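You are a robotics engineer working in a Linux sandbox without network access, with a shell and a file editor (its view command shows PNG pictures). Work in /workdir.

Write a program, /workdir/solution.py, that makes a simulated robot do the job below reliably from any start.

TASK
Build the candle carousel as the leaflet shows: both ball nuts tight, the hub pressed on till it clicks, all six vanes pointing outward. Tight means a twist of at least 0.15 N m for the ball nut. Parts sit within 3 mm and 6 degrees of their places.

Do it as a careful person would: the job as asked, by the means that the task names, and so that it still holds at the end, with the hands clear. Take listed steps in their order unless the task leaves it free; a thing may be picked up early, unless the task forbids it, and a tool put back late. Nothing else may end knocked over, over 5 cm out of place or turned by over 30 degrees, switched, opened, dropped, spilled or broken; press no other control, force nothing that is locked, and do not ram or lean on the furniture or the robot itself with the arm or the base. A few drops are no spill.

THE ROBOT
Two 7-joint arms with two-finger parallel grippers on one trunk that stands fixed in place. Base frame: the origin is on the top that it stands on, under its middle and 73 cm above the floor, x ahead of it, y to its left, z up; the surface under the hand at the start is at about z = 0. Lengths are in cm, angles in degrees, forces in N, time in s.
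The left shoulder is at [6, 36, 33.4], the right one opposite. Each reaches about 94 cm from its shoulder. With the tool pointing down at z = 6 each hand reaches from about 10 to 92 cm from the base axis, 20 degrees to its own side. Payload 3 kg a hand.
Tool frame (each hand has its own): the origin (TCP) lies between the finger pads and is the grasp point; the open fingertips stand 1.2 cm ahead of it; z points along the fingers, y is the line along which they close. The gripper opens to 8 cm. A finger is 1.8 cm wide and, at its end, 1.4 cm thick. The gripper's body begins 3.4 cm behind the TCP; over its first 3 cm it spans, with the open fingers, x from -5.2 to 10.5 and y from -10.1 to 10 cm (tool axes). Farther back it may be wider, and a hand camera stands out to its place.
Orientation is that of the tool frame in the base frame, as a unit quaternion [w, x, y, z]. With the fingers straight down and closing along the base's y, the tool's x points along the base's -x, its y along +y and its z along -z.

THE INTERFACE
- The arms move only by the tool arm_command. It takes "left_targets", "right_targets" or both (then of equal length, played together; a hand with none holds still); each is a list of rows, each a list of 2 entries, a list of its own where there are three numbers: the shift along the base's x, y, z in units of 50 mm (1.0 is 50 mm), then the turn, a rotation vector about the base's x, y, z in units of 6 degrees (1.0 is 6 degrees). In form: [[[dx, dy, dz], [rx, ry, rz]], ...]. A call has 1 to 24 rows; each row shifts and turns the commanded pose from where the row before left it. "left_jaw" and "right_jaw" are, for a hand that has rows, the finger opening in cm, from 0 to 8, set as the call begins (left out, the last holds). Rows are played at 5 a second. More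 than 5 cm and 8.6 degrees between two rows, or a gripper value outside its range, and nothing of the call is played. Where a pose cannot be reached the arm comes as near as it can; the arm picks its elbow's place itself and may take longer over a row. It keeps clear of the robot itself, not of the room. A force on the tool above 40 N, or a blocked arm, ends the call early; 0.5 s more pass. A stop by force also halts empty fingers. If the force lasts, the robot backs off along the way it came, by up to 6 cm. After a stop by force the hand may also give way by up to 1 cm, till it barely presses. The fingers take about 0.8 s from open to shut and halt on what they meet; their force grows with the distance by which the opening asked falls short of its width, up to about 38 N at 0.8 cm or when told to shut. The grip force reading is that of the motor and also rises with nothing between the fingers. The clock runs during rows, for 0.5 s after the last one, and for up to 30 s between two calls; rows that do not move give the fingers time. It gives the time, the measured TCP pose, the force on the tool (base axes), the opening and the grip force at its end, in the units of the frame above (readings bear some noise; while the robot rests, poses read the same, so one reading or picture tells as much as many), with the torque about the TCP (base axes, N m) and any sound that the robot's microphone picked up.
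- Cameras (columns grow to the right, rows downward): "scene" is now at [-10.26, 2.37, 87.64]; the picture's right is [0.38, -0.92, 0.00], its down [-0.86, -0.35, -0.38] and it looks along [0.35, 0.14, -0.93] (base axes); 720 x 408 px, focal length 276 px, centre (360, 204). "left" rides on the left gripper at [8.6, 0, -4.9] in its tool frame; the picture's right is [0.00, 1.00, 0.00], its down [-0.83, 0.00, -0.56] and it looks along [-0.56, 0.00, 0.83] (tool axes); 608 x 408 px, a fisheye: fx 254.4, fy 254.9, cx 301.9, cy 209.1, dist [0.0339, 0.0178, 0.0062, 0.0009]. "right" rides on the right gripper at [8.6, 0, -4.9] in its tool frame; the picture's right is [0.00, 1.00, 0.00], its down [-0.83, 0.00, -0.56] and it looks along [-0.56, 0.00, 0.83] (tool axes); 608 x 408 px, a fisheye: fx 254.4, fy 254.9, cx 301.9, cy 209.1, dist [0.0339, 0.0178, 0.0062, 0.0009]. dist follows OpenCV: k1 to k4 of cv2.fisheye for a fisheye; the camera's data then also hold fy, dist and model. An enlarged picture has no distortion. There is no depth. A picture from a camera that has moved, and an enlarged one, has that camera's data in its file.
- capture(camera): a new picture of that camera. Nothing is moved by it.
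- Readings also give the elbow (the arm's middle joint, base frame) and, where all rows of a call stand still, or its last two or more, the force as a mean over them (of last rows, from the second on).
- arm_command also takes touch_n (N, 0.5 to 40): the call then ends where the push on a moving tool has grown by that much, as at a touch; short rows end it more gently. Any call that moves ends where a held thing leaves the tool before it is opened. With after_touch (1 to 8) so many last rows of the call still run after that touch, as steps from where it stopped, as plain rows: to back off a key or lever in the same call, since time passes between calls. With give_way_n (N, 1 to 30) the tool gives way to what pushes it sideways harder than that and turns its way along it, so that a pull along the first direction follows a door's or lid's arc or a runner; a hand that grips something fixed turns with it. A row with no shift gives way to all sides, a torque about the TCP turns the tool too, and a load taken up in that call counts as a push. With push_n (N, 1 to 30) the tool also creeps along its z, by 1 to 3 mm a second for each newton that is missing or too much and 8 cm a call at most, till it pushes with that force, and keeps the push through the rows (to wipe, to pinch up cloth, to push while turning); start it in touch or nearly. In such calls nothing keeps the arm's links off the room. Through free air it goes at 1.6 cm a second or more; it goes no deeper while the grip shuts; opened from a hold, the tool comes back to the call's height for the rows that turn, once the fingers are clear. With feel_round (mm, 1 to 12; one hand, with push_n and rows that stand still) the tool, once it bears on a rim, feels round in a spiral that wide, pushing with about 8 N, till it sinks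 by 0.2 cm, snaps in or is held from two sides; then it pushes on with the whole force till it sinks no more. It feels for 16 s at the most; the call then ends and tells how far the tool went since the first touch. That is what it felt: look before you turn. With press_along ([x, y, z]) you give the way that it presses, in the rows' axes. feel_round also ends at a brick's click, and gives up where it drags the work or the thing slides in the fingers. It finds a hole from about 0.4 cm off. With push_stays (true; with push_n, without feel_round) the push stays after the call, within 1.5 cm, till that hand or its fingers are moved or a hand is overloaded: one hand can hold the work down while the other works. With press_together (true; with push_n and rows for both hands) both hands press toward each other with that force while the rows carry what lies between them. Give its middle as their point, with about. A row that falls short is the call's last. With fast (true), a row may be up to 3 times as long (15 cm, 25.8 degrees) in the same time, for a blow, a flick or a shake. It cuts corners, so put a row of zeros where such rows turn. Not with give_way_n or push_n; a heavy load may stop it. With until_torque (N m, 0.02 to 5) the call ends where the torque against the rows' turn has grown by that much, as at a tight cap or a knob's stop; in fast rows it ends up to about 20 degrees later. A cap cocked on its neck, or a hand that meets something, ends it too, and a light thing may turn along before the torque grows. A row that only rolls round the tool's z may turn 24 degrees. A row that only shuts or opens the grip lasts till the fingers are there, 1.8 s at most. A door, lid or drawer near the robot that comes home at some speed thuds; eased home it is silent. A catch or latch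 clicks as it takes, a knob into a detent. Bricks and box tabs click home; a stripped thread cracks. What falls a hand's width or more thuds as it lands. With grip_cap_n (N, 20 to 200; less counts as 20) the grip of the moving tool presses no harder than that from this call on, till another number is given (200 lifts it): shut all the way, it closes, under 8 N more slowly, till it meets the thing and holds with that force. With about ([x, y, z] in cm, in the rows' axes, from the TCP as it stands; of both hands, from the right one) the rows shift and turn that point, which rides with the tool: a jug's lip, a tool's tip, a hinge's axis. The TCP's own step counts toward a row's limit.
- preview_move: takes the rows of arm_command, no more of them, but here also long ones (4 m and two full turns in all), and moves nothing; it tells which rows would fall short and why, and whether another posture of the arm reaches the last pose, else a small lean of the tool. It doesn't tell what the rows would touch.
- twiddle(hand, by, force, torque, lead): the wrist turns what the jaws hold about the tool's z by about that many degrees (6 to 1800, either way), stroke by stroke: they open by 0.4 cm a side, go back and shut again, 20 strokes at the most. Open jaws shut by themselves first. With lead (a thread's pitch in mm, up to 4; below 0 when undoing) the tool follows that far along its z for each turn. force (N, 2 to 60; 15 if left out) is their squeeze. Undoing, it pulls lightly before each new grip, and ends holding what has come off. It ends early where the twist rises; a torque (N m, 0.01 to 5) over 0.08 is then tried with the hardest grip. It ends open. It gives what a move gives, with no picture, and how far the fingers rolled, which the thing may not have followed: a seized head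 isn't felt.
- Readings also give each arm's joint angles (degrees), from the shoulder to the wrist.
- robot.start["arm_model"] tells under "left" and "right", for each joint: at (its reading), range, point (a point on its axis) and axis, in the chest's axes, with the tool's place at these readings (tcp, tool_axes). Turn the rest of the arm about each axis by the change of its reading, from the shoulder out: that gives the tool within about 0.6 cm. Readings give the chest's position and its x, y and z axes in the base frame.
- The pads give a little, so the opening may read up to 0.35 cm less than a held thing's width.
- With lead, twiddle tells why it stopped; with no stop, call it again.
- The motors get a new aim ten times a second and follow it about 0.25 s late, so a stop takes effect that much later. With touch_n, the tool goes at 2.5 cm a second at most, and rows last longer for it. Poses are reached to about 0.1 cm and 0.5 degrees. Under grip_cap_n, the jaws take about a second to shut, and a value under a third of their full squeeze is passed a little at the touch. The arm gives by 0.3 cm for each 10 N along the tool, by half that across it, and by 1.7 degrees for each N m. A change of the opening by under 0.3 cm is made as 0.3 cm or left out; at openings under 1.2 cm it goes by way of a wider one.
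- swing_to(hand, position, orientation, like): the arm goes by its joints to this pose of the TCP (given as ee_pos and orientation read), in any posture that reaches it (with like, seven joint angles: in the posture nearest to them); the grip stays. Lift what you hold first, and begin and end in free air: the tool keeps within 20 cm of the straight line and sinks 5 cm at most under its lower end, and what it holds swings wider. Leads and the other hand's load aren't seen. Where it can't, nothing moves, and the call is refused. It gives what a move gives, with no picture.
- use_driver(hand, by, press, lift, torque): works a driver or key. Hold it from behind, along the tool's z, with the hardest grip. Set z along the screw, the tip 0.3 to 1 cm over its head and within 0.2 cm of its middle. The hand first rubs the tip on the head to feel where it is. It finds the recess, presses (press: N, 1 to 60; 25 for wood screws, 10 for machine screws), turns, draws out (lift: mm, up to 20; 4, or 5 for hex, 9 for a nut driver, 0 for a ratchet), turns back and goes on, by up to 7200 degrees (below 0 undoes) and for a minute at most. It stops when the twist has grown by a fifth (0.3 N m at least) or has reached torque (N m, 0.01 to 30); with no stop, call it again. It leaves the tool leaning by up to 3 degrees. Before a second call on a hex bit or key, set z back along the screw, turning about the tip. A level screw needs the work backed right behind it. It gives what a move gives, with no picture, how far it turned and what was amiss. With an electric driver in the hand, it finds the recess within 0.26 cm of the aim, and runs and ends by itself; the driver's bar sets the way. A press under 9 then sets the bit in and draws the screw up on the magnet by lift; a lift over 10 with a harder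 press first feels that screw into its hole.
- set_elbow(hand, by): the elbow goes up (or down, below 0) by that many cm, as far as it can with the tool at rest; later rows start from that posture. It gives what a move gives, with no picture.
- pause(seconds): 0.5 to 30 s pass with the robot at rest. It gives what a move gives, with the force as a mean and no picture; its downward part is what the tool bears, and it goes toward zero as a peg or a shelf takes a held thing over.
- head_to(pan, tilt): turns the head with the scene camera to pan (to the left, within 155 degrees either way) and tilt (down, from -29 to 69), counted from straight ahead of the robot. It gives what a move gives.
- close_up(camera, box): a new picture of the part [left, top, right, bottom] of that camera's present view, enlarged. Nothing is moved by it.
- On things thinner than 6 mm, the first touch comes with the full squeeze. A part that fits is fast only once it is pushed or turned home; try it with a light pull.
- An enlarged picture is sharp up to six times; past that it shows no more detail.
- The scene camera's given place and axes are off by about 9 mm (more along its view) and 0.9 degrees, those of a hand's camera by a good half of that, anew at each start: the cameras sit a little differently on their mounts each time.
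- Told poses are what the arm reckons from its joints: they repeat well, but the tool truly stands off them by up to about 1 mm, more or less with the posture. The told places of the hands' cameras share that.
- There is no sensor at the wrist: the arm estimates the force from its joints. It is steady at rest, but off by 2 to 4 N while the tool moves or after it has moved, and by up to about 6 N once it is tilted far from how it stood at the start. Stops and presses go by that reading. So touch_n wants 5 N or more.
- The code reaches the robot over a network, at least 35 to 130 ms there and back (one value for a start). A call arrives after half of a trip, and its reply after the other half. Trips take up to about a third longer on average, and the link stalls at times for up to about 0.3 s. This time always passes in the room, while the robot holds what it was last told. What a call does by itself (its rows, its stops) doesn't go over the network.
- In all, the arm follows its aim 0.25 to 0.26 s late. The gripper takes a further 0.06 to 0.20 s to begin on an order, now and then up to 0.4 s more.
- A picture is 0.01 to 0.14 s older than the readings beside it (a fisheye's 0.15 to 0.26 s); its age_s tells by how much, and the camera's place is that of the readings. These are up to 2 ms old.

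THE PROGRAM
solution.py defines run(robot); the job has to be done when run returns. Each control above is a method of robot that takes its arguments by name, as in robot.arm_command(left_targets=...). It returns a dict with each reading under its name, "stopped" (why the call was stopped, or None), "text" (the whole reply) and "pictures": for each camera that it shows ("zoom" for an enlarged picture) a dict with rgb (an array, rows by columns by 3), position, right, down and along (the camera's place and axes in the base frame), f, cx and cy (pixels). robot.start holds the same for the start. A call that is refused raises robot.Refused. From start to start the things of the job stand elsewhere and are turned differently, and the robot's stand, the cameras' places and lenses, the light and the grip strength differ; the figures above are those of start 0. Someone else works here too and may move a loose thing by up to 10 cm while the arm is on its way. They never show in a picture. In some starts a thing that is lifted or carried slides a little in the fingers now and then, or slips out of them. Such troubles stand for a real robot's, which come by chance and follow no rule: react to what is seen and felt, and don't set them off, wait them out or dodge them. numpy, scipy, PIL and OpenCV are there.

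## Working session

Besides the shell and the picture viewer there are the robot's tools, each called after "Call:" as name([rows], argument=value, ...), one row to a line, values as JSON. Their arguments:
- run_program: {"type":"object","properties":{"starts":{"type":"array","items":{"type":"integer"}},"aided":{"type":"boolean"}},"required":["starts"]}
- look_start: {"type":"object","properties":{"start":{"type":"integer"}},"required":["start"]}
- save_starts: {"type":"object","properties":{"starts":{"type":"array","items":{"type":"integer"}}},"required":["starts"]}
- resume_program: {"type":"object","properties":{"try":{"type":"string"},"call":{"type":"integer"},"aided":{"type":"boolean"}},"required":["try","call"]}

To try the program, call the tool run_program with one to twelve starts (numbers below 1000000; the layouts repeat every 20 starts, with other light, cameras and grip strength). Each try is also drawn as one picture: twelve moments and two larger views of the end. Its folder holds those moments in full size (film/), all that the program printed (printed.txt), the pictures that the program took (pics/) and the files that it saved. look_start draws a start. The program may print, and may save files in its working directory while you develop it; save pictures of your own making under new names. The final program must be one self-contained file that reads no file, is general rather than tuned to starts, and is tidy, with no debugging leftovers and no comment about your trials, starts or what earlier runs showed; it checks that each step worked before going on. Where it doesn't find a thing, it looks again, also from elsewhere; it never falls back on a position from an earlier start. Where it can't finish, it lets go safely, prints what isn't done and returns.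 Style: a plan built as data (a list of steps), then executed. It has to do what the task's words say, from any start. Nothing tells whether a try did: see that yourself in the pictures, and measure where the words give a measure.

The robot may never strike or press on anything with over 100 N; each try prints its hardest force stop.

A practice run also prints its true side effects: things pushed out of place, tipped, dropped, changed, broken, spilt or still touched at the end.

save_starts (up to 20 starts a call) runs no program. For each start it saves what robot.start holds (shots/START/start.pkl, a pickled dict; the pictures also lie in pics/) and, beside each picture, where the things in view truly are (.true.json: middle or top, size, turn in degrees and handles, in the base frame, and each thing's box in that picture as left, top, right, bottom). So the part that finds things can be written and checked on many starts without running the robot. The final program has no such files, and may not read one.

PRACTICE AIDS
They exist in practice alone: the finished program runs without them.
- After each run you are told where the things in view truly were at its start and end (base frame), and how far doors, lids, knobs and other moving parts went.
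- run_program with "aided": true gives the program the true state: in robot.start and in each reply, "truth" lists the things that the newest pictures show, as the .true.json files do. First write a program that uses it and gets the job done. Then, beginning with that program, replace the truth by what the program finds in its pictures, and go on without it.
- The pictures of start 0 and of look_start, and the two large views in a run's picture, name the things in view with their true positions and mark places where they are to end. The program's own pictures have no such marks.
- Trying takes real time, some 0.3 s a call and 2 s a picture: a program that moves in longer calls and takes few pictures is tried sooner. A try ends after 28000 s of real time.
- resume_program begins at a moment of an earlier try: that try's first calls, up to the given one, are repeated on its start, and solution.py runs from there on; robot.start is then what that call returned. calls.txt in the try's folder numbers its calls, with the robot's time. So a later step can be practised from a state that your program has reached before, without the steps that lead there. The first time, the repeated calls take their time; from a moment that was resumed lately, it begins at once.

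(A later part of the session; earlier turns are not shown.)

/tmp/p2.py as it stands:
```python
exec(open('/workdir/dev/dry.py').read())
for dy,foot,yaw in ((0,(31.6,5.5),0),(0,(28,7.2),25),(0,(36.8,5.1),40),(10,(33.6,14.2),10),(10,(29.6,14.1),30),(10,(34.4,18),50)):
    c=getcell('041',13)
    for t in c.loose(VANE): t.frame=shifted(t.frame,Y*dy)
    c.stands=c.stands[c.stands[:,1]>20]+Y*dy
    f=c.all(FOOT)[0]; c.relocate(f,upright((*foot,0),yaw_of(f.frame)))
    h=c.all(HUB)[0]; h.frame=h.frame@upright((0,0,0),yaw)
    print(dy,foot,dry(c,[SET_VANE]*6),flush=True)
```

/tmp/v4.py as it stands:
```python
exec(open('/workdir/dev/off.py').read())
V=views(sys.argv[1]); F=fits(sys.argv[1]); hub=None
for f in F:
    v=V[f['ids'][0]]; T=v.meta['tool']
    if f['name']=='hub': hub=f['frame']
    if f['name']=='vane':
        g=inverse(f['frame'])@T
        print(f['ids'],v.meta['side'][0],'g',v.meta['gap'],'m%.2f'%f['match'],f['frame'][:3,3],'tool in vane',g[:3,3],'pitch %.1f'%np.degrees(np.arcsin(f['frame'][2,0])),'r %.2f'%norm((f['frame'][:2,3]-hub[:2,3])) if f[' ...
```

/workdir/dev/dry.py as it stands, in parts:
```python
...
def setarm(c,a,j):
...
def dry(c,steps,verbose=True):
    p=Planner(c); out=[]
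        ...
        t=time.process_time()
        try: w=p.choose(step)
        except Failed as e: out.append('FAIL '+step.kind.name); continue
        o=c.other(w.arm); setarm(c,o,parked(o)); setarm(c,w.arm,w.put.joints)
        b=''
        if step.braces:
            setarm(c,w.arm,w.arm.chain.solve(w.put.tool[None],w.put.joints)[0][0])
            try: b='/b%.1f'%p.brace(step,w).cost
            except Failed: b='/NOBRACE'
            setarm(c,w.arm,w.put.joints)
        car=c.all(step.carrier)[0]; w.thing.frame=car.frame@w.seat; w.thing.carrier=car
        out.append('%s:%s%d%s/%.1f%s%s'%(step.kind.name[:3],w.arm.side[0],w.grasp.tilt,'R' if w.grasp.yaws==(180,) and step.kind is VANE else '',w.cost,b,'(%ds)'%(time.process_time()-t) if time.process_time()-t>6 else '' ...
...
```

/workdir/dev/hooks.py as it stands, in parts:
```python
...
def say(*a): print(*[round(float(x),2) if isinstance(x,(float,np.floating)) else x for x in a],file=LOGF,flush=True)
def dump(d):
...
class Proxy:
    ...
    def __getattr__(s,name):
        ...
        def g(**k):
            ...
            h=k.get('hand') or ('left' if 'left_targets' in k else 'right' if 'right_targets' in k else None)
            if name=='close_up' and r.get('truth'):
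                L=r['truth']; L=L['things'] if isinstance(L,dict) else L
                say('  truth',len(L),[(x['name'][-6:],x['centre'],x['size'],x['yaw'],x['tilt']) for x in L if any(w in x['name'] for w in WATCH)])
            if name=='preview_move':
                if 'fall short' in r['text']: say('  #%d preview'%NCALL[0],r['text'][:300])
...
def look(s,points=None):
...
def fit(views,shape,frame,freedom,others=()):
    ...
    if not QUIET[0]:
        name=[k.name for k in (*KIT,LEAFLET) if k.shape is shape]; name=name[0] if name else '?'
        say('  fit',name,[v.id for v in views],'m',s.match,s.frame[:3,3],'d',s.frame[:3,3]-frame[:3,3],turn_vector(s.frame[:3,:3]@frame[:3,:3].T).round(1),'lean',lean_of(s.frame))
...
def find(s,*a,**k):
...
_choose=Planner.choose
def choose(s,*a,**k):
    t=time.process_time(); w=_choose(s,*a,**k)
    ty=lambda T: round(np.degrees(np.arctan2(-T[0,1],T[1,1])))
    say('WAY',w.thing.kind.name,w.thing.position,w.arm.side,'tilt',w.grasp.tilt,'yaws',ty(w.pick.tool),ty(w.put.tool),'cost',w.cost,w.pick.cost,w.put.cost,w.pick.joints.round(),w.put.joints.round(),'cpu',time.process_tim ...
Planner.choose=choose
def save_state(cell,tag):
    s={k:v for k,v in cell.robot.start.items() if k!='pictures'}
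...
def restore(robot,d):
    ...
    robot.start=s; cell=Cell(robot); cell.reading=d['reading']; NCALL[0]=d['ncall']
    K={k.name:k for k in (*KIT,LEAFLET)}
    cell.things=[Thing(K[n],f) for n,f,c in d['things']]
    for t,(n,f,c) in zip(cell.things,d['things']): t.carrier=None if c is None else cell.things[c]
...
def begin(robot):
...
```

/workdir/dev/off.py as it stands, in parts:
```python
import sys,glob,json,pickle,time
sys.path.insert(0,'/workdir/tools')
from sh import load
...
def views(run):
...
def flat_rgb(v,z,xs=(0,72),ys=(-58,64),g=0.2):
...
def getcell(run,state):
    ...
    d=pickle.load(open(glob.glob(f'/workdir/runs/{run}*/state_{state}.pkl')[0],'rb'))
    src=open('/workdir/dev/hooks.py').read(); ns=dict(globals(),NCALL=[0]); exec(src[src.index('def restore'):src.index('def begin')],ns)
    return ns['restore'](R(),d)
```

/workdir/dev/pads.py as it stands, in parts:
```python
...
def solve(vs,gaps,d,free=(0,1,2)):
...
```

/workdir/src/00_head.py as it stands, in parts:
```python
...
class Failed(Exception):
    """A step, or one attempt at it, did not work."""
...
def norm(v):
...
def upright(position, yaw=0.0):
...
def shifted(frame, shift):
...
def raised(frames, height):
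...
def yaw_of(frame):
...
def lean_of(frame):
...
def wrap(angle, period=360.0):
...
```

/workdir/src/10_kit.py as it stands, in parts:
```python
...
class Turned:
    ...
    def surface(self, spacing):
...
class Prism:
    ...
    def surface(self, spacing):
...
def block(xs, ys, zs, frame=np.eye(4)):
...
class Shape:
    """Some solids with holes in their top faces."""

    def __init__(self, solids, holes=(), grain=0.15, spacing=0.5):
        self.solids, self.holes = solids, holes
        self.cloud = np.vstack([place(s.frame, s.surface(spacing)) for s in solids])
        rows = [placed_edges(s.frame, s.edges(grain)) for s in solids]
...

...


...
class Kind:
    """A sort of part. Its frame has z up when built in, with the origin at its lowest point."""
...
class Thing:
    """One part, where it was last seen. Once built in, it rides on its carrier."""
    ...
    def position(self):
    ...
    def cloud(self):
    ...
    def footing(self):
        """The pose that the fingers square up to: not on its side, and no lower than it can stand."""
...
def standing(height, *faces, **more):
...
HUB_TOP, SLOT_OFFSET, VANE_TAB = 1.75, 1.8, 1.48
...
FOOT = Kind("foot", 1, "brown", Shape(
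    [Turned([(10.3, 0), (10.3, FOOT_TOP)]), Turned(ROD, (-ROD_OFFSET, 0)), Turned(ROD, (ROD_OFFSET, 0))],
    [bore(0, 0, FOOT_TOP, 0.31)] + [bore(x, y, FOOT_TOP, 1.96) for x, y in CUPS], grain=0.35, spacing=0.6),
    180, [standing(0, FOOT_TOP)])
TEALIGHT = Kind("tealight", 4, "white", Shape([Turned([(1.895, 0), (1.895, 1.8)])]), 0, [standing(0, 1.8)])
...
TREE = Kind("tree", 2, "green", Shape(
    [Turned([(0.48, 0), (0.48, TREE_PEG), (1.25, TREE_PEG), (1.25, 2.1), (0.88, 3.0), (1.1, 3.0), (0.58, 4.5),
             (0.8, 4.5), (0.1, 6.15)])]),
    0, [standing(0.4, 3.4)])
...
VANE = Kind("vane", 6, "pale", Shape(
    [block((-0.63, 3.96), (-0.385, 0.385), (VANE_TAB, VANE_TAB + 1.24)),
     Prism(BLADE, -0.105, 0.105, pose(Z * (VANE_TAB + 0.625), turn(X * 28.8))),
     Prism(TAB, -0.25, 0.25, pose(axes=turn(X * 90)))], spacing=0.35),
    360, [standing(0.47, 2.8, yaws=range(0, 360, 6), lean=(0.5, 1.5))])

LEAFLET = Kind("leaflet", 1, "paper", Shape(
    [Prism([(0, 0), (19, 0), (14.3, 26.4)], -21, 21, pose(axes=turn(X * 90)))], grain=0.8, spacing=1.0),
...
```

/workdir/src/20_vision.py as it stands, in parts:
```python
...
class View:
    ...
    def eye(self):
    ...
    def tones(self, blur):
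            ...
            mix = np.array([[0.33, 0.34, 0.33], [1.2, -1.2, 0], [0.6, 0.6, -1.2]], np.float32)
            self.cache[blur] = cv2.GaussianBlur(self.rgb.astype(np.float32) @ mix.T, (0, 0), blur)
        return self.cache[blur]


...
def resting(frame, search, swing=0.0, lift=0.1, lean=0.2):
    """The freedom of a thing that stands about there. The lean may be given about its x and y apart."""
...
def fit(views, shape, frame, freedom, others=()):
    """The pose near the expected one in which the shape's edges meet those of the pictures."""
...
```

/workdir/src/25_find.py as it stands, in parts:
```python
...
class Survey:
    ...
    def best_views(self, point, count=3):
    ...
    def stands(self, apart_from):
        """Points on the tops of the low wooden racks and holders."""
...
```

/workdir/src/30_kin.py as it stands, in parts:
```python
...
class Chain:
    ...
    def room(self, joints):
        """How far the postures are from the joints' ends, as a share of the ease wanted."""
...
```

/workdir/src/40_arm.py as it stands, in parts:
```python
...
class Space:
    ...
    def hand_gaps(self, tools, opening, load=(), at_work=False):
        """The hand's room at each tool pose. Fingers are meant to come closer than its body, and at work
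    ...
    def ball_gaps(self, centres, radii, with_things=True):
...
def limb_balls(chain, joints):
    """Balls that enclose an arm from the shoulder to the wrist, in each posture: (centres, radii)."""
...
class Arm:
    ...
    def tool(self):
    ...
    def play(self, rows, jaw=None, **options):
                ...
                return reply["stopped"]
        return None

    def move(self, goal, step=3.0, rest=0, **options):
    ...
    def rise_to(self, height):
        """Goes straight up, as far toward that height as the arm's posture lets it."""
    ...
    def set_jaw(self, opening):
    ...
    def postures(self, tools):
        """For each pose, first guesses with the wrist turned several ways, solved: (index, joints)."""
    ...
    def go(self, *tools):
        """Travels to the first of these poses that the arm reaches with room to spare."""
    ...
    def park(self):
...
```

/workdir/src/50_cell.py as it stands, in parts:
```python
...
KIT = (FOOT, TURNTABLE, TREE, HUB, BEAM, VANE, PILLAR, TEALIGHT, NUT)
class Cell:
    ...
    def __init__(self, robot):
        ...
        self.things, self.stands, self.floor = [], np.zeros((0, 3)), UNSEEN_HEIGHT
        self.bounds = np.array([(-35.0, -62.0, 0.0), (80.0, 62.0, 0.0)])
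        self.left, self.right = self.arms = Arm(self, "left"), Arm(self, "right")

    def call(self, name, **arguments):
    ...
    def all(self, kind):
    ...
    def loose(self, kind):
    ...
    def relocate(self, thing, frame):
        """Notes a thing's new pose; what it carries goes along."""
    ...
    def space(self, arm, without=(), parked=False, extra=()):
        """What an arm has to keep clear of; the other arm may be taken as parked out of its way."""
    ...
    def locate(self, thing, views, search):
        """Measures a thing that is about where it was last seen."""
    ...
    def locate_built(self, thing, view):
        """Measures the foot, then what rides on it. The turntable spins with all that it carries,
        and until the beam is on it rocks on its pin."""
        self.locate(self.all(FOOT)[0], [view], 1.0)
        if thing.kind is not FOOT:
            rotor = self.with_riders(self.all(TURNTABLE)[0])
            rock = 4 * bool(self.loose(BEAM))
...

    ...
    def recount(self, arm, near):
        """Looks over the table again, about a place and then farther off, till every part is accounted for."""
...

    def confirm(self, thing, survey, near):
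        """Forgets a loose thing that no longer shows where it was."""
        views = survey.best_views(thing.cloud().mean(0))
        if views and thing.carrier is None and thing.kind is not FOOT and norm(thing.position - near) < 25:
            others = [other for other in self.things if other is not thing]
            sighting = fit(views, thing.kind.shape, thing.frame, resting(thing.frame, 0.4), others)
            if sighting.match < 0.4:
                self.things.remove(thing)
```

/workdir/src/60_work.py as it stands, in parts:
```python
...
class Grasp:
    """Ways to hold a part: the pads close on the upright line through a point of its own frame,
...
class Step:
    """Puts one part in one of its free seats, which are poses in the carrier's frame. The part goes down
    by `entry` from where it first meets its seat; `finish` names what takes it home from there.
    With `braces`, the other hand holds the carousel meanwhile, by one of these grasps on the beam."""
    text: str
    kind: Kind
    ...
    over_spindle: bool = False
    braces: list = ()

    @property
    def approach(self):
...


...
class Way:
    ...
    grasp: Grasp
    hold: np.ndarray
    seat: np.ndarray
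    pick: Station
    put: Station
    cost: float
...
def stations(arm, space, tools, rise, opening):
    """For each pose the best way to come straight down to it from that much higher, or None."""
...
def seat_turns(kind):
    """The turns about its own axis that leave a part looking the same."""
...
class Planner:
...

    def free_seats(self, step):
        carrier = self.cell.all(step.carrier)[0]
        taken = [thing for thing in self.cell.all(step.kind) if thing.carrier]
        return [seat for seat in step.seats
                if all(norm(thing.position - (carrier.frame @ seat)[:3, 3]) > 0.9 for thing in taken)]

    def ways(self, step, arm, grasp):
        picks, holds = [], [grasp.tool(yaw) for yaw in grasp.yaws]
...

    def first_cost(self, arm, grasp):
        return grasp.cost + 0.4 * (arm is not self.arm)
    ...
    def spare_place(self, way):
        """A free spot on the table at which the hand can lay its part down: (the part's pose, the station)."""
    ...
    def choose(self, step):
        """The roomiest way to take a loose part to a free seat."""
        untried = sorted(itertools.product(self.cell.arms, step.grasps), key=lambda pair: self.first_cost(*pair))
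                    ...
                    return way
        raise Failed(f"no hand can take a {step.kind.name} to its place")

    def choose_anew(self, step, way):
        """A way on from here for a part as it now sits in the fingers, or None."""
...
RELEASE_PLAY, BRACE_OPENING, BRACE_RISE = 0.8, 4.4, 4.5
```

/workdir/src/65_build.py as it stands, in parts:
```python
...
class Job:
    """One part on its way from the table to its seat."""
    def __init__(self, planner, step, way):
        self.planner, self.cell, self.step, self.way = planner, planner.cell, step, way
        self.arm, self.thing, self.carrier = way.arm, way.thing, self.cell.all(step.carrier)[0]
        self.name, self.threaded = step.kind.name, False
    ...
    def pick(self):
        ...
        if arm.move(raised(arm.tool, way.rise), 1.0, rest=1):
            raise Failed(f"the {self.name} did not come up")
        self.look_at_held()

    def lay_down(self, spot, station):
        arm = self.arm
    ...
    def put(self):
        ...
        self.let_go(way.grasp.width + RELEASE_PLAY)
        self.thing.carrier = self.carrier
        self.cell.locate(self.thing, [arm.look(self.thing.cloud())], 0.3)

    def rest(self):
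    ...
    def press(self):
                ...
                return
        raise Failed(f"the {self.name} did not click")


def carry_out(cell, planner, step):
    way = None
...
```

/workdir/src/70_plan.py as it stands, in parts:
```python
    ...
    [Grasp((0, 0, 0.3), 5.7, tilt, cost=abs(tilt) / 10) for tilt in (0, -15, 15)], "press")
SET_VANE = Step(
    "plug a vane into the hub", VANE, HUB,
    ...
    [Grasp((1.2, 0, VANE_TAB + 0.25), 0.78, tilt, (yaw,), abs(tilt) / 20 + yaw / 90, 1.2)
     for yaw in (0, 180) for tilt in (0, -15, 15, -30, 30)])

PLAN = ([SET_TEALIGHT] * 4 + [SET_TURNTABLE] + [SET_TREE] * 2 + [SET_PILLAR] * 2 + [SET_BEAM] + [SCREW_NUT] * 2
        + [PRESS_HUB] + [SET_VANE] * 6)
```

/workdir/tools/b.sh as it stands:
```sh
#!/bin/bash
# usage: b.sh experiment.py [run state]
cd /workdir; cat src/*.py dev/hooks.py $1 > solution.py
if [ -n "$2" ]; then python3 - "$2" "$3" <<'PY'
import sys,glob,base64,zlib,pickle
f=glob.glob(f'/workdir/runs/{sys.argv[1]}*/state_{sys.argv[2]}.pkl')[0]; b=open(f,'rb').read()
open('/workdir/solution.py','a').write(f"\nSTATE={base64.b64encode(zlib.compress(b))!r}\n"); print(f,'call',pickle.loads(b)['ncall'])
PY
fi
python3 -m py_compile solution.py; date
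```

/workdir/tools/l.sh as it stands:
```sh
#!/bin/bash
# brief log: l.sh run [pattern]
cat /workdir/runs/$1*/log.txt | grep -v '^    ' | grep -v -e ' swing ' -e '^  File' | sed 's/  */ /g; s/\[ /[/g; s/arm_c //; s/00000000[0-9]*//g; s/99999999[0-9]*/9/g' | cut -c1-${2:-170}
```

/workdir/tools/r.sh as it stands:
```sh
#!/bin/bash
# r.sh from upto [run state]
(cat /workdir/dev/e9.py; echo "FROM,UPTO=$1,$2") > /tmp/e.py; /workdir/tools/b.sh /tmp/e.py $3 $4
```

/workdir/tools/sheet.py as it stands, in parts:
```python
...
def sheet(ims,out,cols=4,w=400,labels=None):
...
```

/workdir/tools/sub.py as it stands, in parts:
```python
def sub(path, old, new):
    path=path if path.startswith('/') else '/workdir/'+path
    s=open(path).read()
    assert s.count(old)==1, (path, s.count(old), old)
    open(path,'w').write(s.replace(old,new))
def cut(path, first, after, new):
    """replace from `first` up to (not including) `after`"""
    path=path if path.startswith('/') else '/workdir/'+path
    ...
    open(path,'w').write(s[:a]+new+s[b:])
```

View /tmp/a.png

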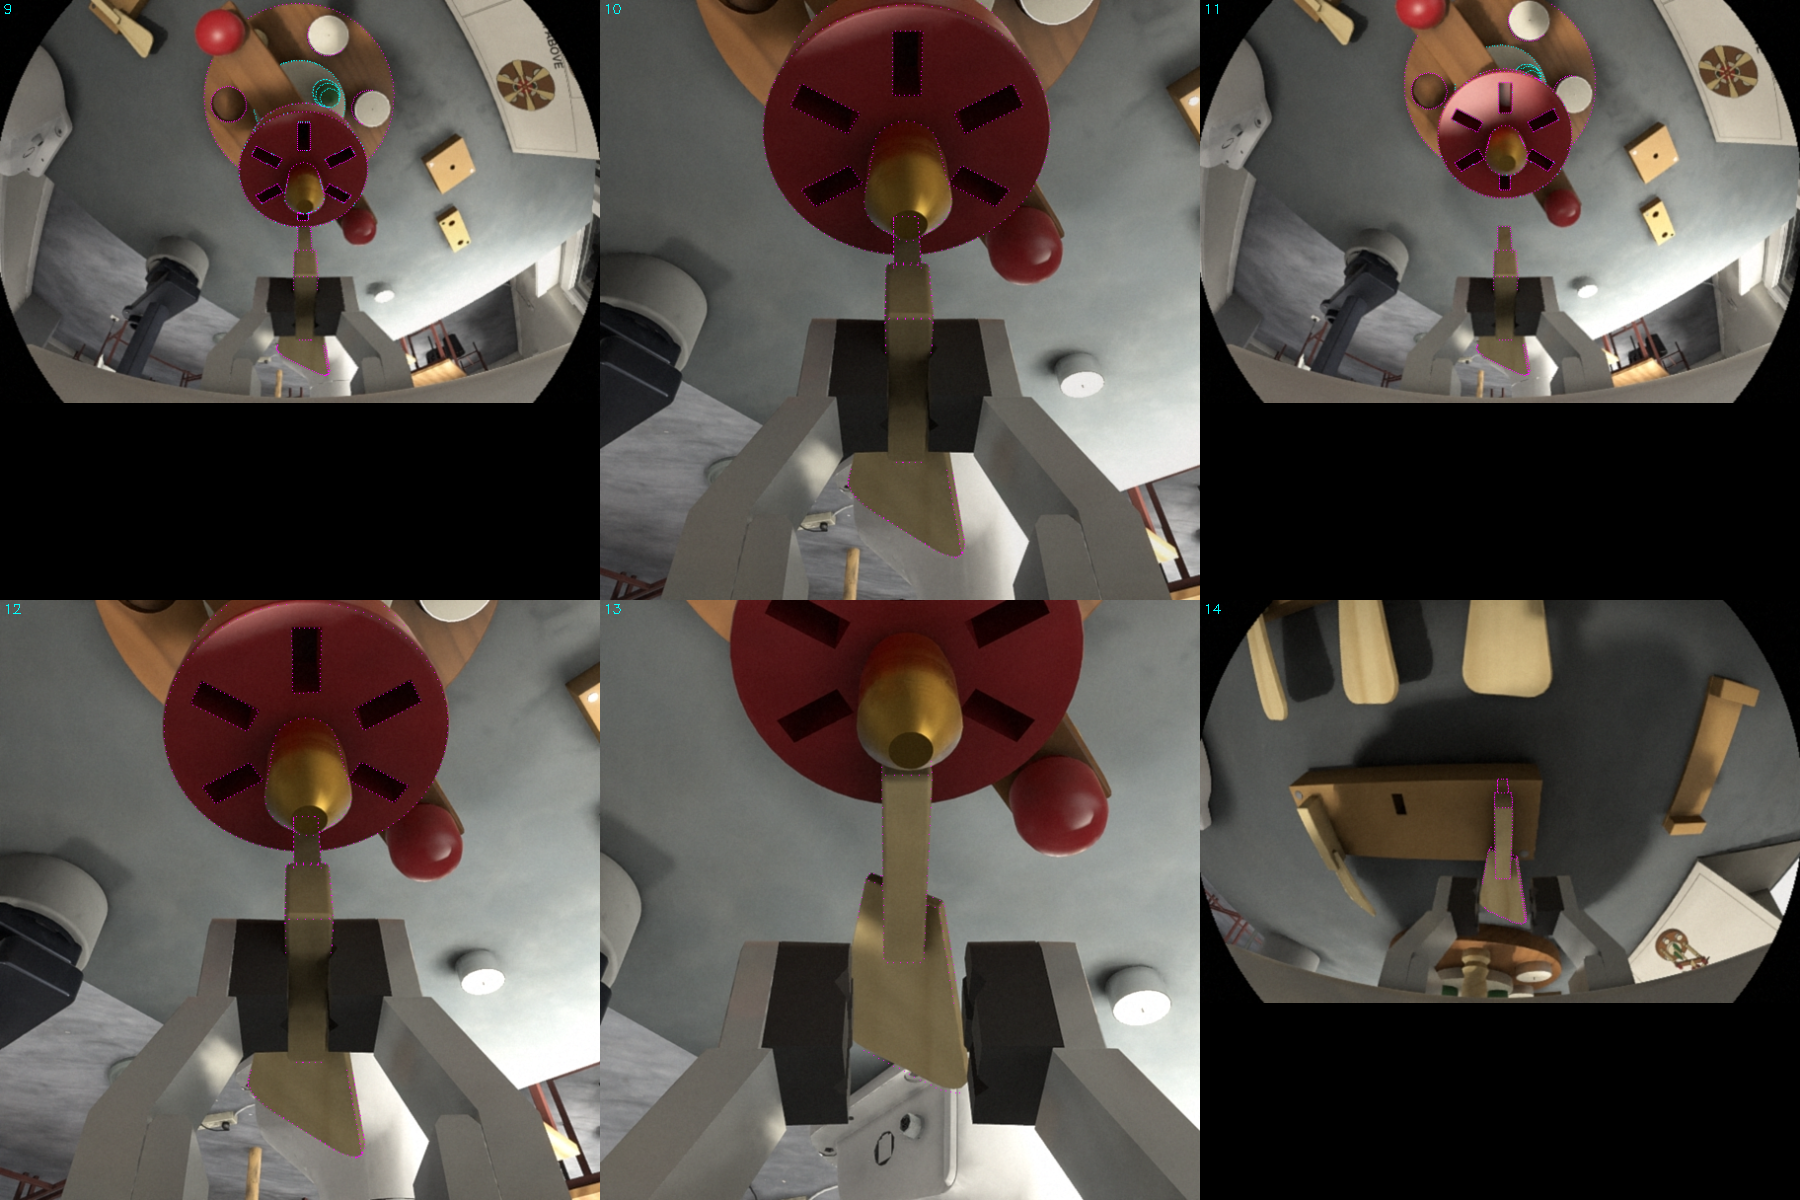

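```bash
cd /workdir; cat > /tmp/p3.py <<'E'
exec(open('/workdir/dev/dry.py').read())
ims=[]
for n in (1,3,4,5):
    V=[v for v in views(f'011_start{n}') if v.meta['side']=='left' and v.dist is not None]
    v=max(V,key=lambda v:v.eye[1])
    im=flat_rgb(v,0,(-5,80),(30,90),0.2).astype(np.uint8).copy(); im[::4,int((90-62)/0.2)]=(255,0,0); ims.append(im)
sheet(ims,'/tmp/a.png',len(ims),425)
E
python3 /tmp/p3.py
```

```text
(no output)
```

View /tmp/a.png

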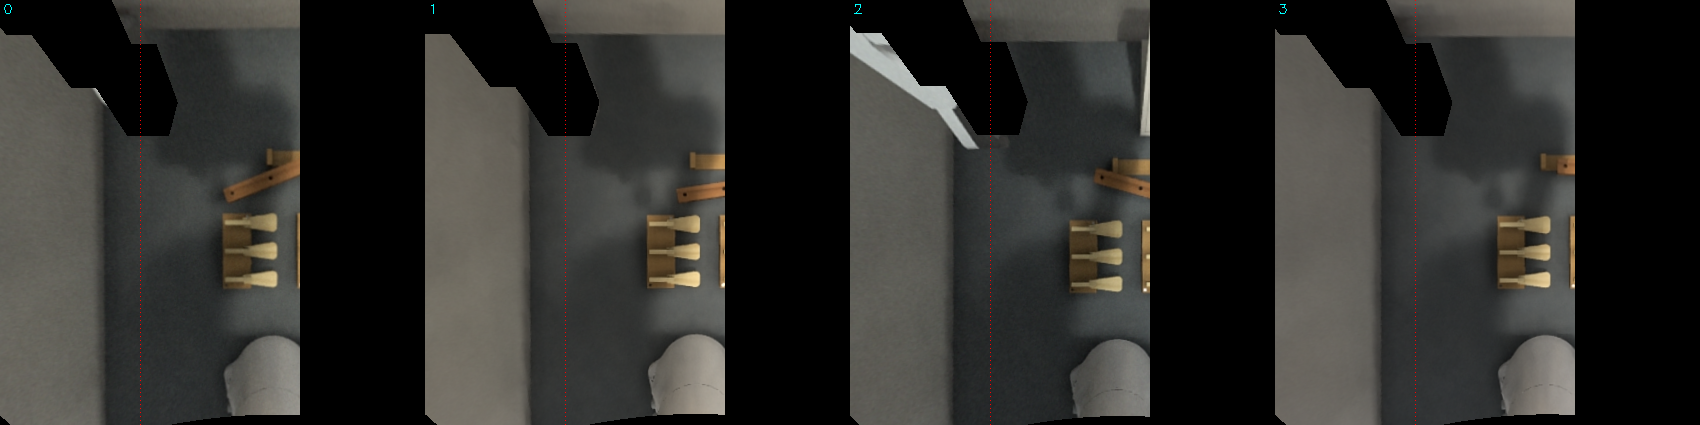

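```bash
cd /workdir; sed -i 's/(80.0, 62.0, 0.0)/(72.0, 66.5, 0.0)/' src/50_cell.py; cat > /tmp/p1.py <<'E'
exec(open('/workdir/dev/dry.py').read())
c=getcell('041',13); a=c.left
for t in c.loose(VANE): t.frame=shifted(t.frame,Y*10.15)
c.stands=c.stands[c.stands[:,1]>20]+Y*10
f=c.all(FOOT)[0]; c.relocate(f,upright((33.6,14.2,0),yaw_of(f.frame)))
t=min(c.loose(VANE),key=lambda t:norm(t.position[:2]-(24.5,40)))
c.things=[x for x in c.things if x.kind is not VANE or x is t]
rng=np.random.default_rng(0); sp=c.space(a,[t],parked=True)
for x in (1.2,0.5):
  for tilt in (-30,-35,-40,-45,-50,-55,-60):
    g=Grasp((x,0,VANE_TAB+.25),.78,tilt,(180,),0,1.2); T=t.footing()@g.tool(180)
    j,ok=a.chain.solve(np.tile(T,(200,1,1)),rng.uniform(a.chain.low,a.chain.high,(200,7)),80); j=j[ok]
    lim=sp.ball_gaps(*limb_balls(a.chain,j)); room=a.chain.room(j); k=np.argsort(-np.minimum(lim/3,room))[:2]
    own=a.postures(T[None])[1]
    print(x,tilt,'gap %.1f %.1f'%tuple(sp.hand_gaps(np.array([T,raised(T,3.5)]),2.0,at_work=True)),[(j[i].round().astype(int).tolist(),round(lim[i],1),round(room[i],1)) for i in k],'own %.1f'%(max(np.minimum(sp.ball_gaps(*limb_balls(a.chain,own))/3,a.chain.room(own))) if len(own) else -9))
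E
python3 /tmp/p1.py | sed 's/np.float64//g'
```

```text
1.2 -30 gap 0.5 0.5 [([-50, 31, -1, 157, -130, -25, -192], (1.9), (0.7)), ([-51, 31, 0, 156, -132, -25, -190], (1.7), (0.7))] own -0.2
1.2 -35 gap 0.5 0.5 [([66, 41, -74, 172, 89, 74, -7], (8.4), (0.2)), ([20, -84, -126, 172, -89, 74, 95], (2.8), (0.2))] own -0.7
1.2 -40 gap 0.7 0.8 [([59, 43, -72, 170, 87, 80, -10], (6.7), (0.4)), ([-114, -60, 107, 170, 93, 97, -10], (6.7), (0.4))] own 0.2
1.2 -45 gap 1.0 1.0 [([59, 61, -71, 167, 90, 101, -13], (5.1), (0.7)), ([60, 63, -71, 167, 91, 103, -13], (5.1), (0.7))] own 0.4
1.2 -50 gap 1.0 1.0 [([55, 67, -69, 164, 89, 110, -17], (3.6), (1.0)), ([54, 65, -69, 164, 89, 108, -17], (3.6), (1.0))] own 0.6
1.2 -55 gap 1.2 1.2 [([54, 78, -67, 161, 91, 124, -20], (2.3), (1.3)), ([7, 23, -40, 164, 64, 67, -10], (2.3), (1.0))] own 0.8
1.2 -60 gap 0.2 1.4 [([-149, -47, 122, 159, 75, 95, -19], (1.1), (1.0)), ([-135, -70, 115, 158, 84, 118, -23], (1.1), (1.6))] own 0.4
0.5 -30 gap 0.7 0.7 [([-51, 31, -1, 155, -132, -26, -190], (1.2), (0.6)), ([-64, 33, 14, 152, -149, -22, -171], (-0.5), (0.9))] own -0.2
0.5 -35 gap 1.0 1.0 [([65, 45, -75, 171, 90, 78, -8], (7.7), (0.3)), ([66, 47, -75, 171, 90, 80, -8], (7.7), (0.3))] own -0.7
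0.5 -40 gap 1.0 1.0 [([-119, -52, 107, 169, 89, 89, -11], (6.0), (0.5)), ([59, 48, -72, 169, 87, 85, -11], (6.0), (0.5))] own 0.2
0.5 -45 gap 1.1 1.1 [([58, 62, -71, 166, 89, 102, -14], (4.4), (0.8)), ([59, 66, -71, 166, 91, 106, -14], (4.4), (0.8))] own 0.4
0.5 -50 gap 1.3 1.3 [([60, 84, -69, 163, 96, 127, -17], (2.9), (1.0)), ([-120, -84, 111, 163, 96, 127, -17], (2.9), (1.0))] own 0.7
0.5 -55 gap 1.4 1.6 [([-31, 17, -8, 164, 53, 56, -3], (1.6), (1.0)), ([-72, 19, 27, 166, 41, 47, 6], (1.6), (0.8))] own 0.5
0.5 -60 gap 0.3 1.7 [([39, 61, -63, 158, 79, 109, -22], (0.4), (1.6)), ([100, -24, -149, 164, 35, 49, 9], (0.4), (1.0))] own 0.1
```

```bash
cd /workdir; python3 - <<'E'
import sys; sys.path.insert(0,'/workdir/tools')
from sub import *
# ---- kit
sub('src/10_kit.py','''    """Some solids with holes in their top faces."""''','''    """Some solids with holes in their top faces, or just a hole."""''')
sub('src/10_kit.py','s.surface(spacing)) for s in solids])','s.surface(spacing)) for s in solids or holes])')
sub('src/10_kit.py','''LEAFLET = Kind(''','''RACK_SLOT = Kind("rack slot", 0, "tan", Shape([], [block((-0.63, 0.63), (-0.28, 0.28), (VANE_TAB - 1, VANE_TAB))], 0.1),
                 360, [standing(0.47, VANE_TAB)])

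LEAFLET = Kind(''')
# ---- planner
sub('src/60_work.py','''    With `braces`, the other hand holds the carousel meanwhile, by one of these grasps on the beam."""''','''    With `braces`, the other hand holds the carousel meanwhile, by one of these grasps on the beam.
    Where no hand can do the step, `detour` brings the part within reach first."""''')
sub('src/60_work.py','''    braces: list = ()
''','''    braces: list = ()
    detour: "Step" = None
''')
sub('src/60_work.py','''    hold: np.ndarray
    seat: np.ndarray
''','''    hold: np.ndarray
    carrier: Thing
    seat: np.ndarray
''')
cut('src/60_work.py','    def free_seats(self, step):','    def ways(self','''    def free_seats(self, step):
        """Each as (the carrier, the seat in its frame)."""
        taken = [thing for thing in self.cell.all(step.kind) if thing is not self.cell.left.held and thing is not self.cell.right.held]
        return [(carrier, seat) for carrier in self.cell.all(step.carrier) for seat in step.seats
                if all(norm(thing.position - (carrier.frame @ seat)[:3, 3]) > 0.9 for thing in taken if thing.carrier)]

''')
cut('src/60_work.py','        carrier = self.cell.all(step.carrier)[0]\n        seats = [seat @ spin','    def first_cost','''        seats = [(carrier, seat @ spin) for carrier, seat in self.free_seats(step) for spin in seat_turns(step.kind)
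                 if not step.braces or (carrier.frame[:3, :3] @ seat[:3, 3])[1] * arm.outward > 0]
        pairs = [(*pick, *seat) for pick in picks for seat in seats]
        if not pairs:
            return []
        puts = stations(arm, self.cell.space(arm, parked=True),
                        [carrier.frame @ seat @ hold for _, hold, _, carrier, seat in pairs],
                        step.approach + 2, grasp.width + RELEASE_PLAY)
        return [Way(arm, thing, grasp, hold, carrier, seat, pick, put,
                    self.first_cost(arm, grasp) + pick.cost + put.cost + abs(pick.joints - put.joints).max() / 300)
                for (thing, hold, pick, carrier, seat), put in zip(pairs, puts) if put]

''')
sub('src/60_work.py','''        taken = [thing for thing in self.cell.all(step.kind) if thing is not self.cell.left.held and thing is not self.cell.right.held]
''','''        taken = [thing for thing in self.cell.all(step.kind) if thing.carrier]
''')
sub('src/60_work.py','for thing in taken if thing.carrier)]','for thing in taken)]')
# ---- plan
sub('src/70_plan.py','''SET_VANE = Step(''','''SHUNT_VANE = Step(
    "move a vane to a handier slot of its rack", VANE, RACK_SLOT, [np.eye(4)], VANE_TAB,
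    [Grasp((1.0, 0, VANE_TAB + 0.25), 0.78, tilt, (180,), abs(tilt + 48) / 20, 1.2) for tilt in (-48, -54, -42, 42, 48)])
SET_VANE = Step(''')
sub('src/70_plan.py','''for tilt in (0, -15, 15, -30, 30)])''','''for tilt in (0, -15, 15, -30, 30)],
    detour=SHUNT_VANE)''')
# ---- job
sub('src/65_build.py','way.arm, way.thing, self.cell.all(step.carrier)[0]','way.arm, way.thing, way.carrier')
sub('src/50_cell.py','''        and until the beam is on it rocks on its pin."""
''','''        and until the beam is on it rocks on its pin."""
        if thing.kind is RACK_SLOT:
            return self.locate(thing, [view], 0.5)
''')
sub('src/65_build.py','''            raise Failed(f"the {self.name} did not come up")
''','''            raise Failed(f"the {self.name} did not come up")
        if self.step.detour and lean_of(thing.frame) < 5:
            self.cell.things.append(Thing(self.step.detour.carrier, thing.footing()))
''')
sub('src/65_build.py','''        self.thing.carrier = self.carrier
        self.cell.locate(self.thing, [arm.look(self.thing.cloud())], 0.3)
''','''        self.check_seat()
        if self.carrier.kind in KIT:
            self.thing.carrier = self.carrier
        else:
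            self.cell.things.remove(self.carrier)

    def check_seat(self):
        """Looks whether the part has stayed where it was let go."""
        thing, left_at = self.thing, self.thing.frame
        self.cell.locate(thing, [self.arm.look(thing.cloud())], 0.5)
        if norm(thing.position - left_at[:3, 3]) > 0.6:
            raise Failed(f"the {self.name} has not stayed in its seat")
        thing.frame = self.seat()
''')
cut('src/65_build.py','def carry_out',None,'''    def recover(self, failure):
        """Backs off after a failed attempt and finds out where things are now. Gives a way on if the part is still held."""
        arm, way, cell = self.arm, self.way, self.cell
        cell.call("pause", seconds=1.0)
        if arm.held and not way.grasp.width / 2 < arm.gap < way.grasp.width + 0.35:
            arm.held = None
        if not arm.held:
            arm.set_jaw(max(arm.gap, way.grasp.opening))
            self.planner.shunned.append((arm, way.pick.joints))
            cell.things.remove(self.thing)
            cell.recount(arm, self.thing.position)
            return None
        arm.rise_to(max(arm.tool[2, 3] + 2, way.put.above[2, 3] * (norm(arm.tool[:2, 3] - way.put.tool[:2, 3]) < 5)))
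        if not isinstance(failure, Slid):
            self.planner.shunned.append((arm, way.put.joints))
            cell.recount(arm, self.carrier.position)
        onward = self.planner.choose_anew(self.step, way) if self.step.finish == "rest" else None
        if not onward:
            self.lay_down(*self.planner.spare_place(way))
        return onward


def carry_out(cell, planner, step):
    way = None
    for _ in range(6):
        way = way or planner.choose(step)
        if not way and step.detour:
            carry_out(cell, planner, step.detour)
            way = planner.choose(step)
        if not way:
            raise Failed(f"no hand can take a {step.kind.name} to its place")
        job = Job(planner, step, way)
        try:
            if not way.arm.held:
                job.pick()
            return job.put()
        except Failed as failure:
            print(f"{failure}; trying again")
            way = job.recover(failure)
    raise Failed(f"the {step.kind.name} did not get to its place")
''')
sub('src/65_build.py','''did not click")


    def recover''','''did not click")

    def recover''')
sub('src/60_work.py','''        raise Failed(f"no hand can take a {step.kind.name} to its place")
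''','''        return None
''')
sub('src/60_work.py','"""The roomiest way to take a loose part to a free seat."""','"""The roomiest way to take a loose part to a free seat, or None."""')
# hooks
sub('dev/hooks.py','''w=_choose(s,*a,**k)
''','''w=_choose(s,*a,**k)
    if not w: say('WAY none',time.process_time()-t); return w
''')
sub('dev/hooks.py',"K={k.name:k for k in (*KIT,LEAFLET)}\n","K={k.name:k for k in (*KIT,LEAFLET,RACK_SLOT)}\n")
sub('dev/hooks.py',"for k in (*KIT,LEAFLET) if k.shape is shape]","for k in (*KIT,LEAFLET,RACK_SLOT) if k.shape is shape]")
cut('dev/hooks.py',"            if name=='close_up' and r.get('truth')","            if name=='preview_move'","""            if r.get('truth'):
                with open('truth.pkl','ab') as tf: pickle.dump((NCALL[0],r['truth']),tf)
""")
sub('dev/hooks.py',"def save_state","""_recover=Job.recover; NREC=[0]
def recover(s,f):
    say('TROUBLE',f); NREC[0]+=1; save_state(s.cell,'r%d'%NREC[0]); return _recover(s,f)
Job.recover=recover
def save_state""")
sub('tools/ov.py',"(*KIT,LEAFLET)","(*KIT,LEAFLET,RACK_SLOT)")
sub('dev/dry.py','''        try: w=p.choose(step)
        except Failed as e: out.append('FAIL '+step.kind.name); continue
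''','''        w=p.choose(step)
        if not w and step.detour:
            w=p.choose(step.detour)
            if w:
                out.append('[shunt%d %s %.1f]'%(w.grasp.tilt,w.carrier.position[:2].round(),w.cost)); setarm(c,w.arm,w.put.joints); w.thing.frame=w.carrier.frame; c.things.remove(w.carrier); w=p.choose(step)
        if not w: out.append('FAIL '+step.kind.name); continue
        if step.detour: c.things.append(Thing(RACK_SLOT,w.thing.frame))
''')
sub('dev/dry.py',"car=c.all(step.carrier)[0]","car=w.carrier")
E
sed -i 's/Y\*dy)$/Y*(dy+.15))/' /tmp/p2.py; python3 /tmp/p2.py
```

```text
0 (31.6, 5.5) van:r0/0.7 van:r0/0.8 van:l0/2.2 van:l0/2.9 van:l0/3.9 van:l0R/5.8(16s)
0 (28, 7.2) van:r0/1.0 van:r0/1.1 van:l0/2.2 van:l0/2.9 van:l0/3.9 van:l0R/5.8(17s)
0 (36.8, 5.1) van:r0/0.7 van:r0/0.8 van:l0/2.2 van:l0/2.9 van:l0/3.9 van:l0R/5.8
10 (33.6, 14.2) van:l0/0.5 van:l15/2.2 van:l-15/2.3 van:l15/3.8 van:l-15/4.1 [shunt-54 [35. 40.] 3.1] van:l0/3.9
10 (29.6, 14.1) van:l0/0.6 van:l15/2.1 van:l-15/2.4 van:l15/3.9 van:l-15/4.0 [shunt-54 [35. 40.] 3.1] van:l15/4.5
10 (34.4, 18) van:l0/0.5 van:l15/2.1 van:l-15/2.5 van:l15/3.9 van:l-15/4.0 [shunt-54 [35. 40.] 3.1] van:l15/4.6
```

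```bash
cd /workdir; python3 - <<'E'
import sys; sys.path.insert(0,'/workdir/tools')
from sub import *
sub('src/70_plan.py','for tilt in (-48, -54, -42, 42, 48)]','for tilt in (-48, -54, -42)]')
sub('src/20_vision.py','self.cache[blur] = cv2.GaussianBlur(self.rgb.astype(np.float32) @ mix.T, (0, 0), blur)','self.cache = {blur: cv2.GaussianBlur(self.rgb.astype(np.float32) @ mix.T, (0, 0), blur)}')
cut('src/50_cell.py','    def confirm(self',None,'''    def confirm(self, thing, survey, near):
        """Forgets a loose thing that no longer shows where it was; the foot is sought anew, with all that it carries."""
        views = survey.best_views(thing.cloud().mean(0))
        if views and thing.carrier is None and norm(thing.position - near) < 25:
            others = [other for other in self.things if other is not thing]
            sighting = fit(views, thing.kind.shape, thing.frame, resting(thing.frame, 0.4, thing.kind is FOOT), others)
            if thing.kind is not FOOT:
                if sighting.match < 0.4:
                    self.things.remove(thing)
            elif sighting.match > 0.4:
                self.relocate(thing, sighting.frame)
            else:
                for foot in survey.find(FOOT, 1, []):
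                    self.relocate(thing, upright(foot.position, yaw_of(thing.frame) + wrap(yaw_of(foot.frame) - yaw_of(thing.frame), 180)))
''')
E
cat > dev/e9.py <<'E'

def run(robot):
    import resource
    cell=begin(robot); p=Planner(cell); bad=[]
    say('RSS',resource.getrusage(0).ru_maxrss//1000)
    for k,step in list(enumerate(PLAN))[FROM:UPTO]:
        try:
            carry_out(cell,p,step); save_state(cell,k+1)
        except Exception as e:
            say(traceback.format_exc()); print('FAILED',k,e); say('FAILED',k,e); save_state(cell,'f%d'%k)
            if any(a.held for a in cell.arms) or step.kind not in (TEALIGHT,TREE,VANE) or not isinstance(e,Failed): break
    else:
        for a in cell.arms: a.park()
    say('END rss',resource.getrusage(0).ru_maxrss//1000,'cpu',time.process_time())
E
tools/r.sh 18 19 041 18
```

```text
/workdir/runs/041_start3/state_18.pkl call 815
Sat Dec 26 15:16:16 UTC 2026
```

Call:
resume_program(try="041_start3", call=815)

```text
start 3: the program ran to its end; ended at 1580 s after 169 calls; force stops 0; side effects: none; picture: runs/044_start3/film.png
truly, at the start (base frame, cm): carousel foot middle [31.6, 5.5, 7.4], turned -97.0 degrees; tall tealight middle [21.9, -10.1, 1.0], turned -84.0 degrees; tall tealight middle [15.1, -13.7, 1.0], turned -111.0 degrees; tall tealight middle [17.4, -22.4, 1.0], turned -119.0 degrees; tall tealight middle [22.1, -30.4, 1.0], turned -79.0 degrees; turntable with spindle middle [42.5, -13.0, 9.3], turned -90.0 degrees; turned tree middle [39.0, -22.7, 3.5], turned -90.0 degrees; turned pillar middle [33.6, -10.8, 5.3], turned -100.0 degrees; turned tree middle [39.0, -28.3, 3.5], turned -90.0 degrees; turned pillar middle [28.9, -15.9, 5.3], turned -77.0 degrees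; cross beam middle [42.0, 30.3, 0.5], turned -82.0 degrees; wooden vane middle [24.5, 39.9, 1.9], turned -90.0 degrees; wooden vane middle [29.7, 39.9, 1.9], turned -90.0 degrees; wooden vane middle [34.9, 39.9, 1.9], turned -90.0 degrees; wooden vane middle [24.5, 25.9, 1.9], turned -90.0 degrees; wooden vane middle [29.7, 25.9, 1.9], turned -90.0 degrees
truly, at the end (base frame, cm): carousel foot middle [31.6, 5.5, 7.4], turned -97.0 degrees; tall tealight middle [38.4, 9.1, 2.2], turned -76.0 degrees; tall tealight middle [37.4, 0.5, 2.2], turned 32.0 degrees; tall tealight middle [25.0, 1.9, 2.2], turned -141.0 degrees; tall tealight middle [22.1, -30.4, 1.0], turned -79.0 degrees; turntable with spindle middle [31.7, 5.5, 9.5], turned -100.0 degrees; turned tree middle [28.8, 6.0, 5.7], turned 126.0 degrees; turned pillar middle [30.7, -2.3, 7.2], turned -107.0 degrees; turned tree middle [34.5, 5.0, 5.7], turned -39.0 degrees; turned pillar middle [32.6, 13.3, 7.2], turned -97.0 degrees; cross beam middle [31.6, 5.5, 13.0], turned 83.0 degrees; wooden vane middle [33.6, -0.1, 19.0], turned -71.0 degrees; wooden vane middle [35.5, 10.0, 19.0], turned 49.0 degrees; wooden vane middle [37.4, 4.4, 19.0], turned -11.0 degrees; wooden vane middle [24.5, 25.9, 1.9], turned -90.0 degrees; wooden vane middle [27.8, 1.0, 19.0], turned -131.0 degrees
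the left arm refuses to swing there; trying again
the left arm refuses to swing there; trying again
the left arm refuses to swing there; trying again
the left arm refuses to swing there; trying again
the left arm refuses to swing there; trying again
the left arm refuses to swing there; trying again
FAILED 18 the vane did not get to its place
```

```bash
cd /workdir; tools/l.sh 044 | cut -c1-130 | grep -e WAY -e STATE -e touch_n -e feel -e "jaw': 0" -e heard -e Fail -e found -e TROUBLE -e END -e RSS| head -50; python3 /tmp/v4.py 044
```

```text
RSS 99
WAY vane [24.49 29.78 0.42] left tilt 0 yaws 90 -10 cost 5.61 2.04 1.06 [49. 9. -38. 162. -152. -12. -105.] [53. -22. -0. 157. 0. 
 REFUSED swing_to it found no way there; nothing moved [49. 9. -38. 162. -152. -12. -105.] [80.5, 15.5, -77.2, 145.5, -150.6, -20.
 REFUSED swing_to it found no way there; nothing moved [49. 9. -38. 162. -152. -12. -105.] [69.7, 13.6, -63.9, 154.8, -144.7, -16.
 REFUSED swing_to it found no way there; nothing moved [49. 9. -38. 162. -152. -12. -105.] [59.4, 11.3, -50.4, 158.3, -149.2, -14.
 REFUSED swing_to it found no way there; nothing moved [49. 9. -38. 162. -152. -12. -105.] [56.5, 10.3, -47.5, 160.8, -147.4, -13.
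STATE r1 call 823 real 462
 found [('vane', 24.5, 30.0, 0.5, -90, 0)]
WAY vane [24.46 29.99 0.48] left tilt 0 yaws 90 -10 cost 5.84 2.27 1.06 [51. 9. -40. 162. -152. -12. -105.] [53. -22. -0. 157. 0. 
 REFUSED swing_to it found no way there; nothing moved [51. 9. -40. 162. -152. -12. -105.] [97.7, 16.2, -87.7, 151.4, -154.5, -19.
 REFUSED swing_to it found no way there; nothing moved [51. 9. -40. 162. -152. -12. -105.] [77.9, 13.6, -68.6, 157.7, -148.1, -15.
 REFUSED swing_to it found no way there; nothing moved [51. 9. -40. 162. -152. -12. -105.] [69.9, 12.5, -61.1, 160.8, -144.2, -14.
 REFUSED swing_to it found no way there; nothing moved [51. 9. -40. 162. -152. -12. -105.] [66.4, 11.7, -57.9, 162.4, -142.5, -14.
STATE r2 call 847 real 543
 found [('vane', 24.5, 30.0, 0.5, -90, 0)]
WAY vane [24.46 29.98 0.47] left tilt 0 yaws 90 -10 cost 5.82 2.25 1.06 [52. 9. -40. 162. -152. -12. -105.] [53. -22. -0. 157. 0. 
 REFUSED swing_to it found no way there; nothing moved [52. 9. -40. 162. -152. -12. -105.] [97.9, 16.3, -88.0, 151.5, -153.6, -19.
 REFUSED swing_to it found no way there; nothing moved [52. 9. -40. 162. -152. -12. -105.] [78.9, 13.9, -69.6, 157.7, -147.7, -16.
 REFUSED swing_to it found no way there; nothing moved [52. 9. -40. 162. -152. -12. -105.] [70.4, 12.9, -61.6, 160.9, -143.6, -14.
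 REFUSED swing_to it found no way there; nothing moved [52. 9. -40. 162. -152. -12. -105.] [58.9, 10.6, -47.1, 161.0, -152.1, -13.
STATE r3 call 871 real 618
 found [('vane', 24.5, 30.0, 0.5, -90, 0)]
WAY vane [24.46 29.99 0.47] left tilt 0 yaws 90 -10 cost 5.88 2.31 1.06 [51. 9. -40. 162. -152. -12. -106.] [53. -22. -0. 157. 0. 
 REFUSED swing_to it found no way there; nothing moved [51. 9. -40. 162. -152. -12. -106.] [97.4, 16.5, -87.5, 151.4, -154.0, -19.
 REFUSED swing_to it found no way there; nothing moved [51. 9. -40. 162. -152. -12. -106.] [77.6, 13.6, -68.6, 157.8, -147.8, -16.
 REFUSED swing_to it found no way there; nothing moved [51. 9. -40. 162. -152. -12. -106.] [65.5, 11.4, -55.7, 160.2, -149.0, -14.
 REFUSED swing_to it found no way there; nothing moved [51. 9. -40. 162. -152. -12. -106.] [62.6, 10.8, -52.8, 161.7, -147.2, -13.
STATE r4 call 895 real 687
 found [('vane', 24.4, 30.0, 0.5, -89, 0)]
WAY vane [24.43 29.98 0.47] left tilt 0 yaws 91 -10 cost 5.85 2.29 1.06 [51. 9. -40. 162. -152. -12. -105.] [53. -22. -0. 157. 0. 
 REFUSED swing_to it found no way there; nothing moved [51. 9. -40. 162. -152. -12. -105.] [98.4, 16.0, -87.6, 151.4, -156.1, -19.
 REFUSED swing_to it found no way there; nothing moved [51. 9. -40. 162. -152. -12. -105.] [77.6, 13.6, -67.8, 157.5, -149.4, -16.
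 REFUSED swing_to it found no way there; nothing moved [51. 9. -40. 162. -152. -12. -105.] [68.8, 11.9, -60.0, 160.9, -145.4, -14.
 REFUSED swing_to it found no way there; nothing moved [51. 9. -40. 162. -152. -12. -105.] [64.8, 11.2, -56.5, 162.5, -143.1, -13.
STATE r5 call 919 real 758
 found [('vane', 24.5, 30.0, 0.5, -90, 0)]
WAY vane [24.46 29.96 0.48] left tilt 0 yaws 90 -10 cost 5.77 2.2 1.06 [52. 9. -40. 162. -152. -12. -105.] [53. -22. -0. 157. 0. 4
 REFUSED swing_to it found no way there; nothing moved [52. 9. -40. 162. -152. -12. -105.] [98.1, 16.1, -87.7, 151.4, -154.7, -19.
 REFUSED swing_to it found no way there; nothing moved [52. 9. -40. 162. -152. -12. -105.] [77.8, 13.5, -68.5, 157.6, -148.2, -16.
 REFUSED swing_to it found no way there; nothing moved [52. 9. -40. 162. -152. -12. -105.] [69.6, 12.2, -60.9, 161.0, -144.2, -14.
 REFUSED swing_to it found no way there; nothing moved [52. 9. -40. 162. -152. -12. -105.] [66.8, 11.5, -58.0, 162.7, -142.4, -13.
STATE r6 call 943 real 829
 found [('vane', 24.5, 30.0, 0.5, -90, 0)]
<run_path>.Failed: the vane did not get to its place
STATE f18 call 958 real 852
END rss 228 cpu 154.64Traceback (most recent call last):
  File "/tmp/v4.py", line 2, in <module>
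    V=views(sys.argv[1]); F=fits(sys.argv[1]); hub=None
                            ~~~~^^^^^^^^^^^^^
  File "<string>", line 48, in fits
FileNotFoundError: [Errno 2] No such file or directory: '/workdir/runs/044_start3/fits.pkl'
```

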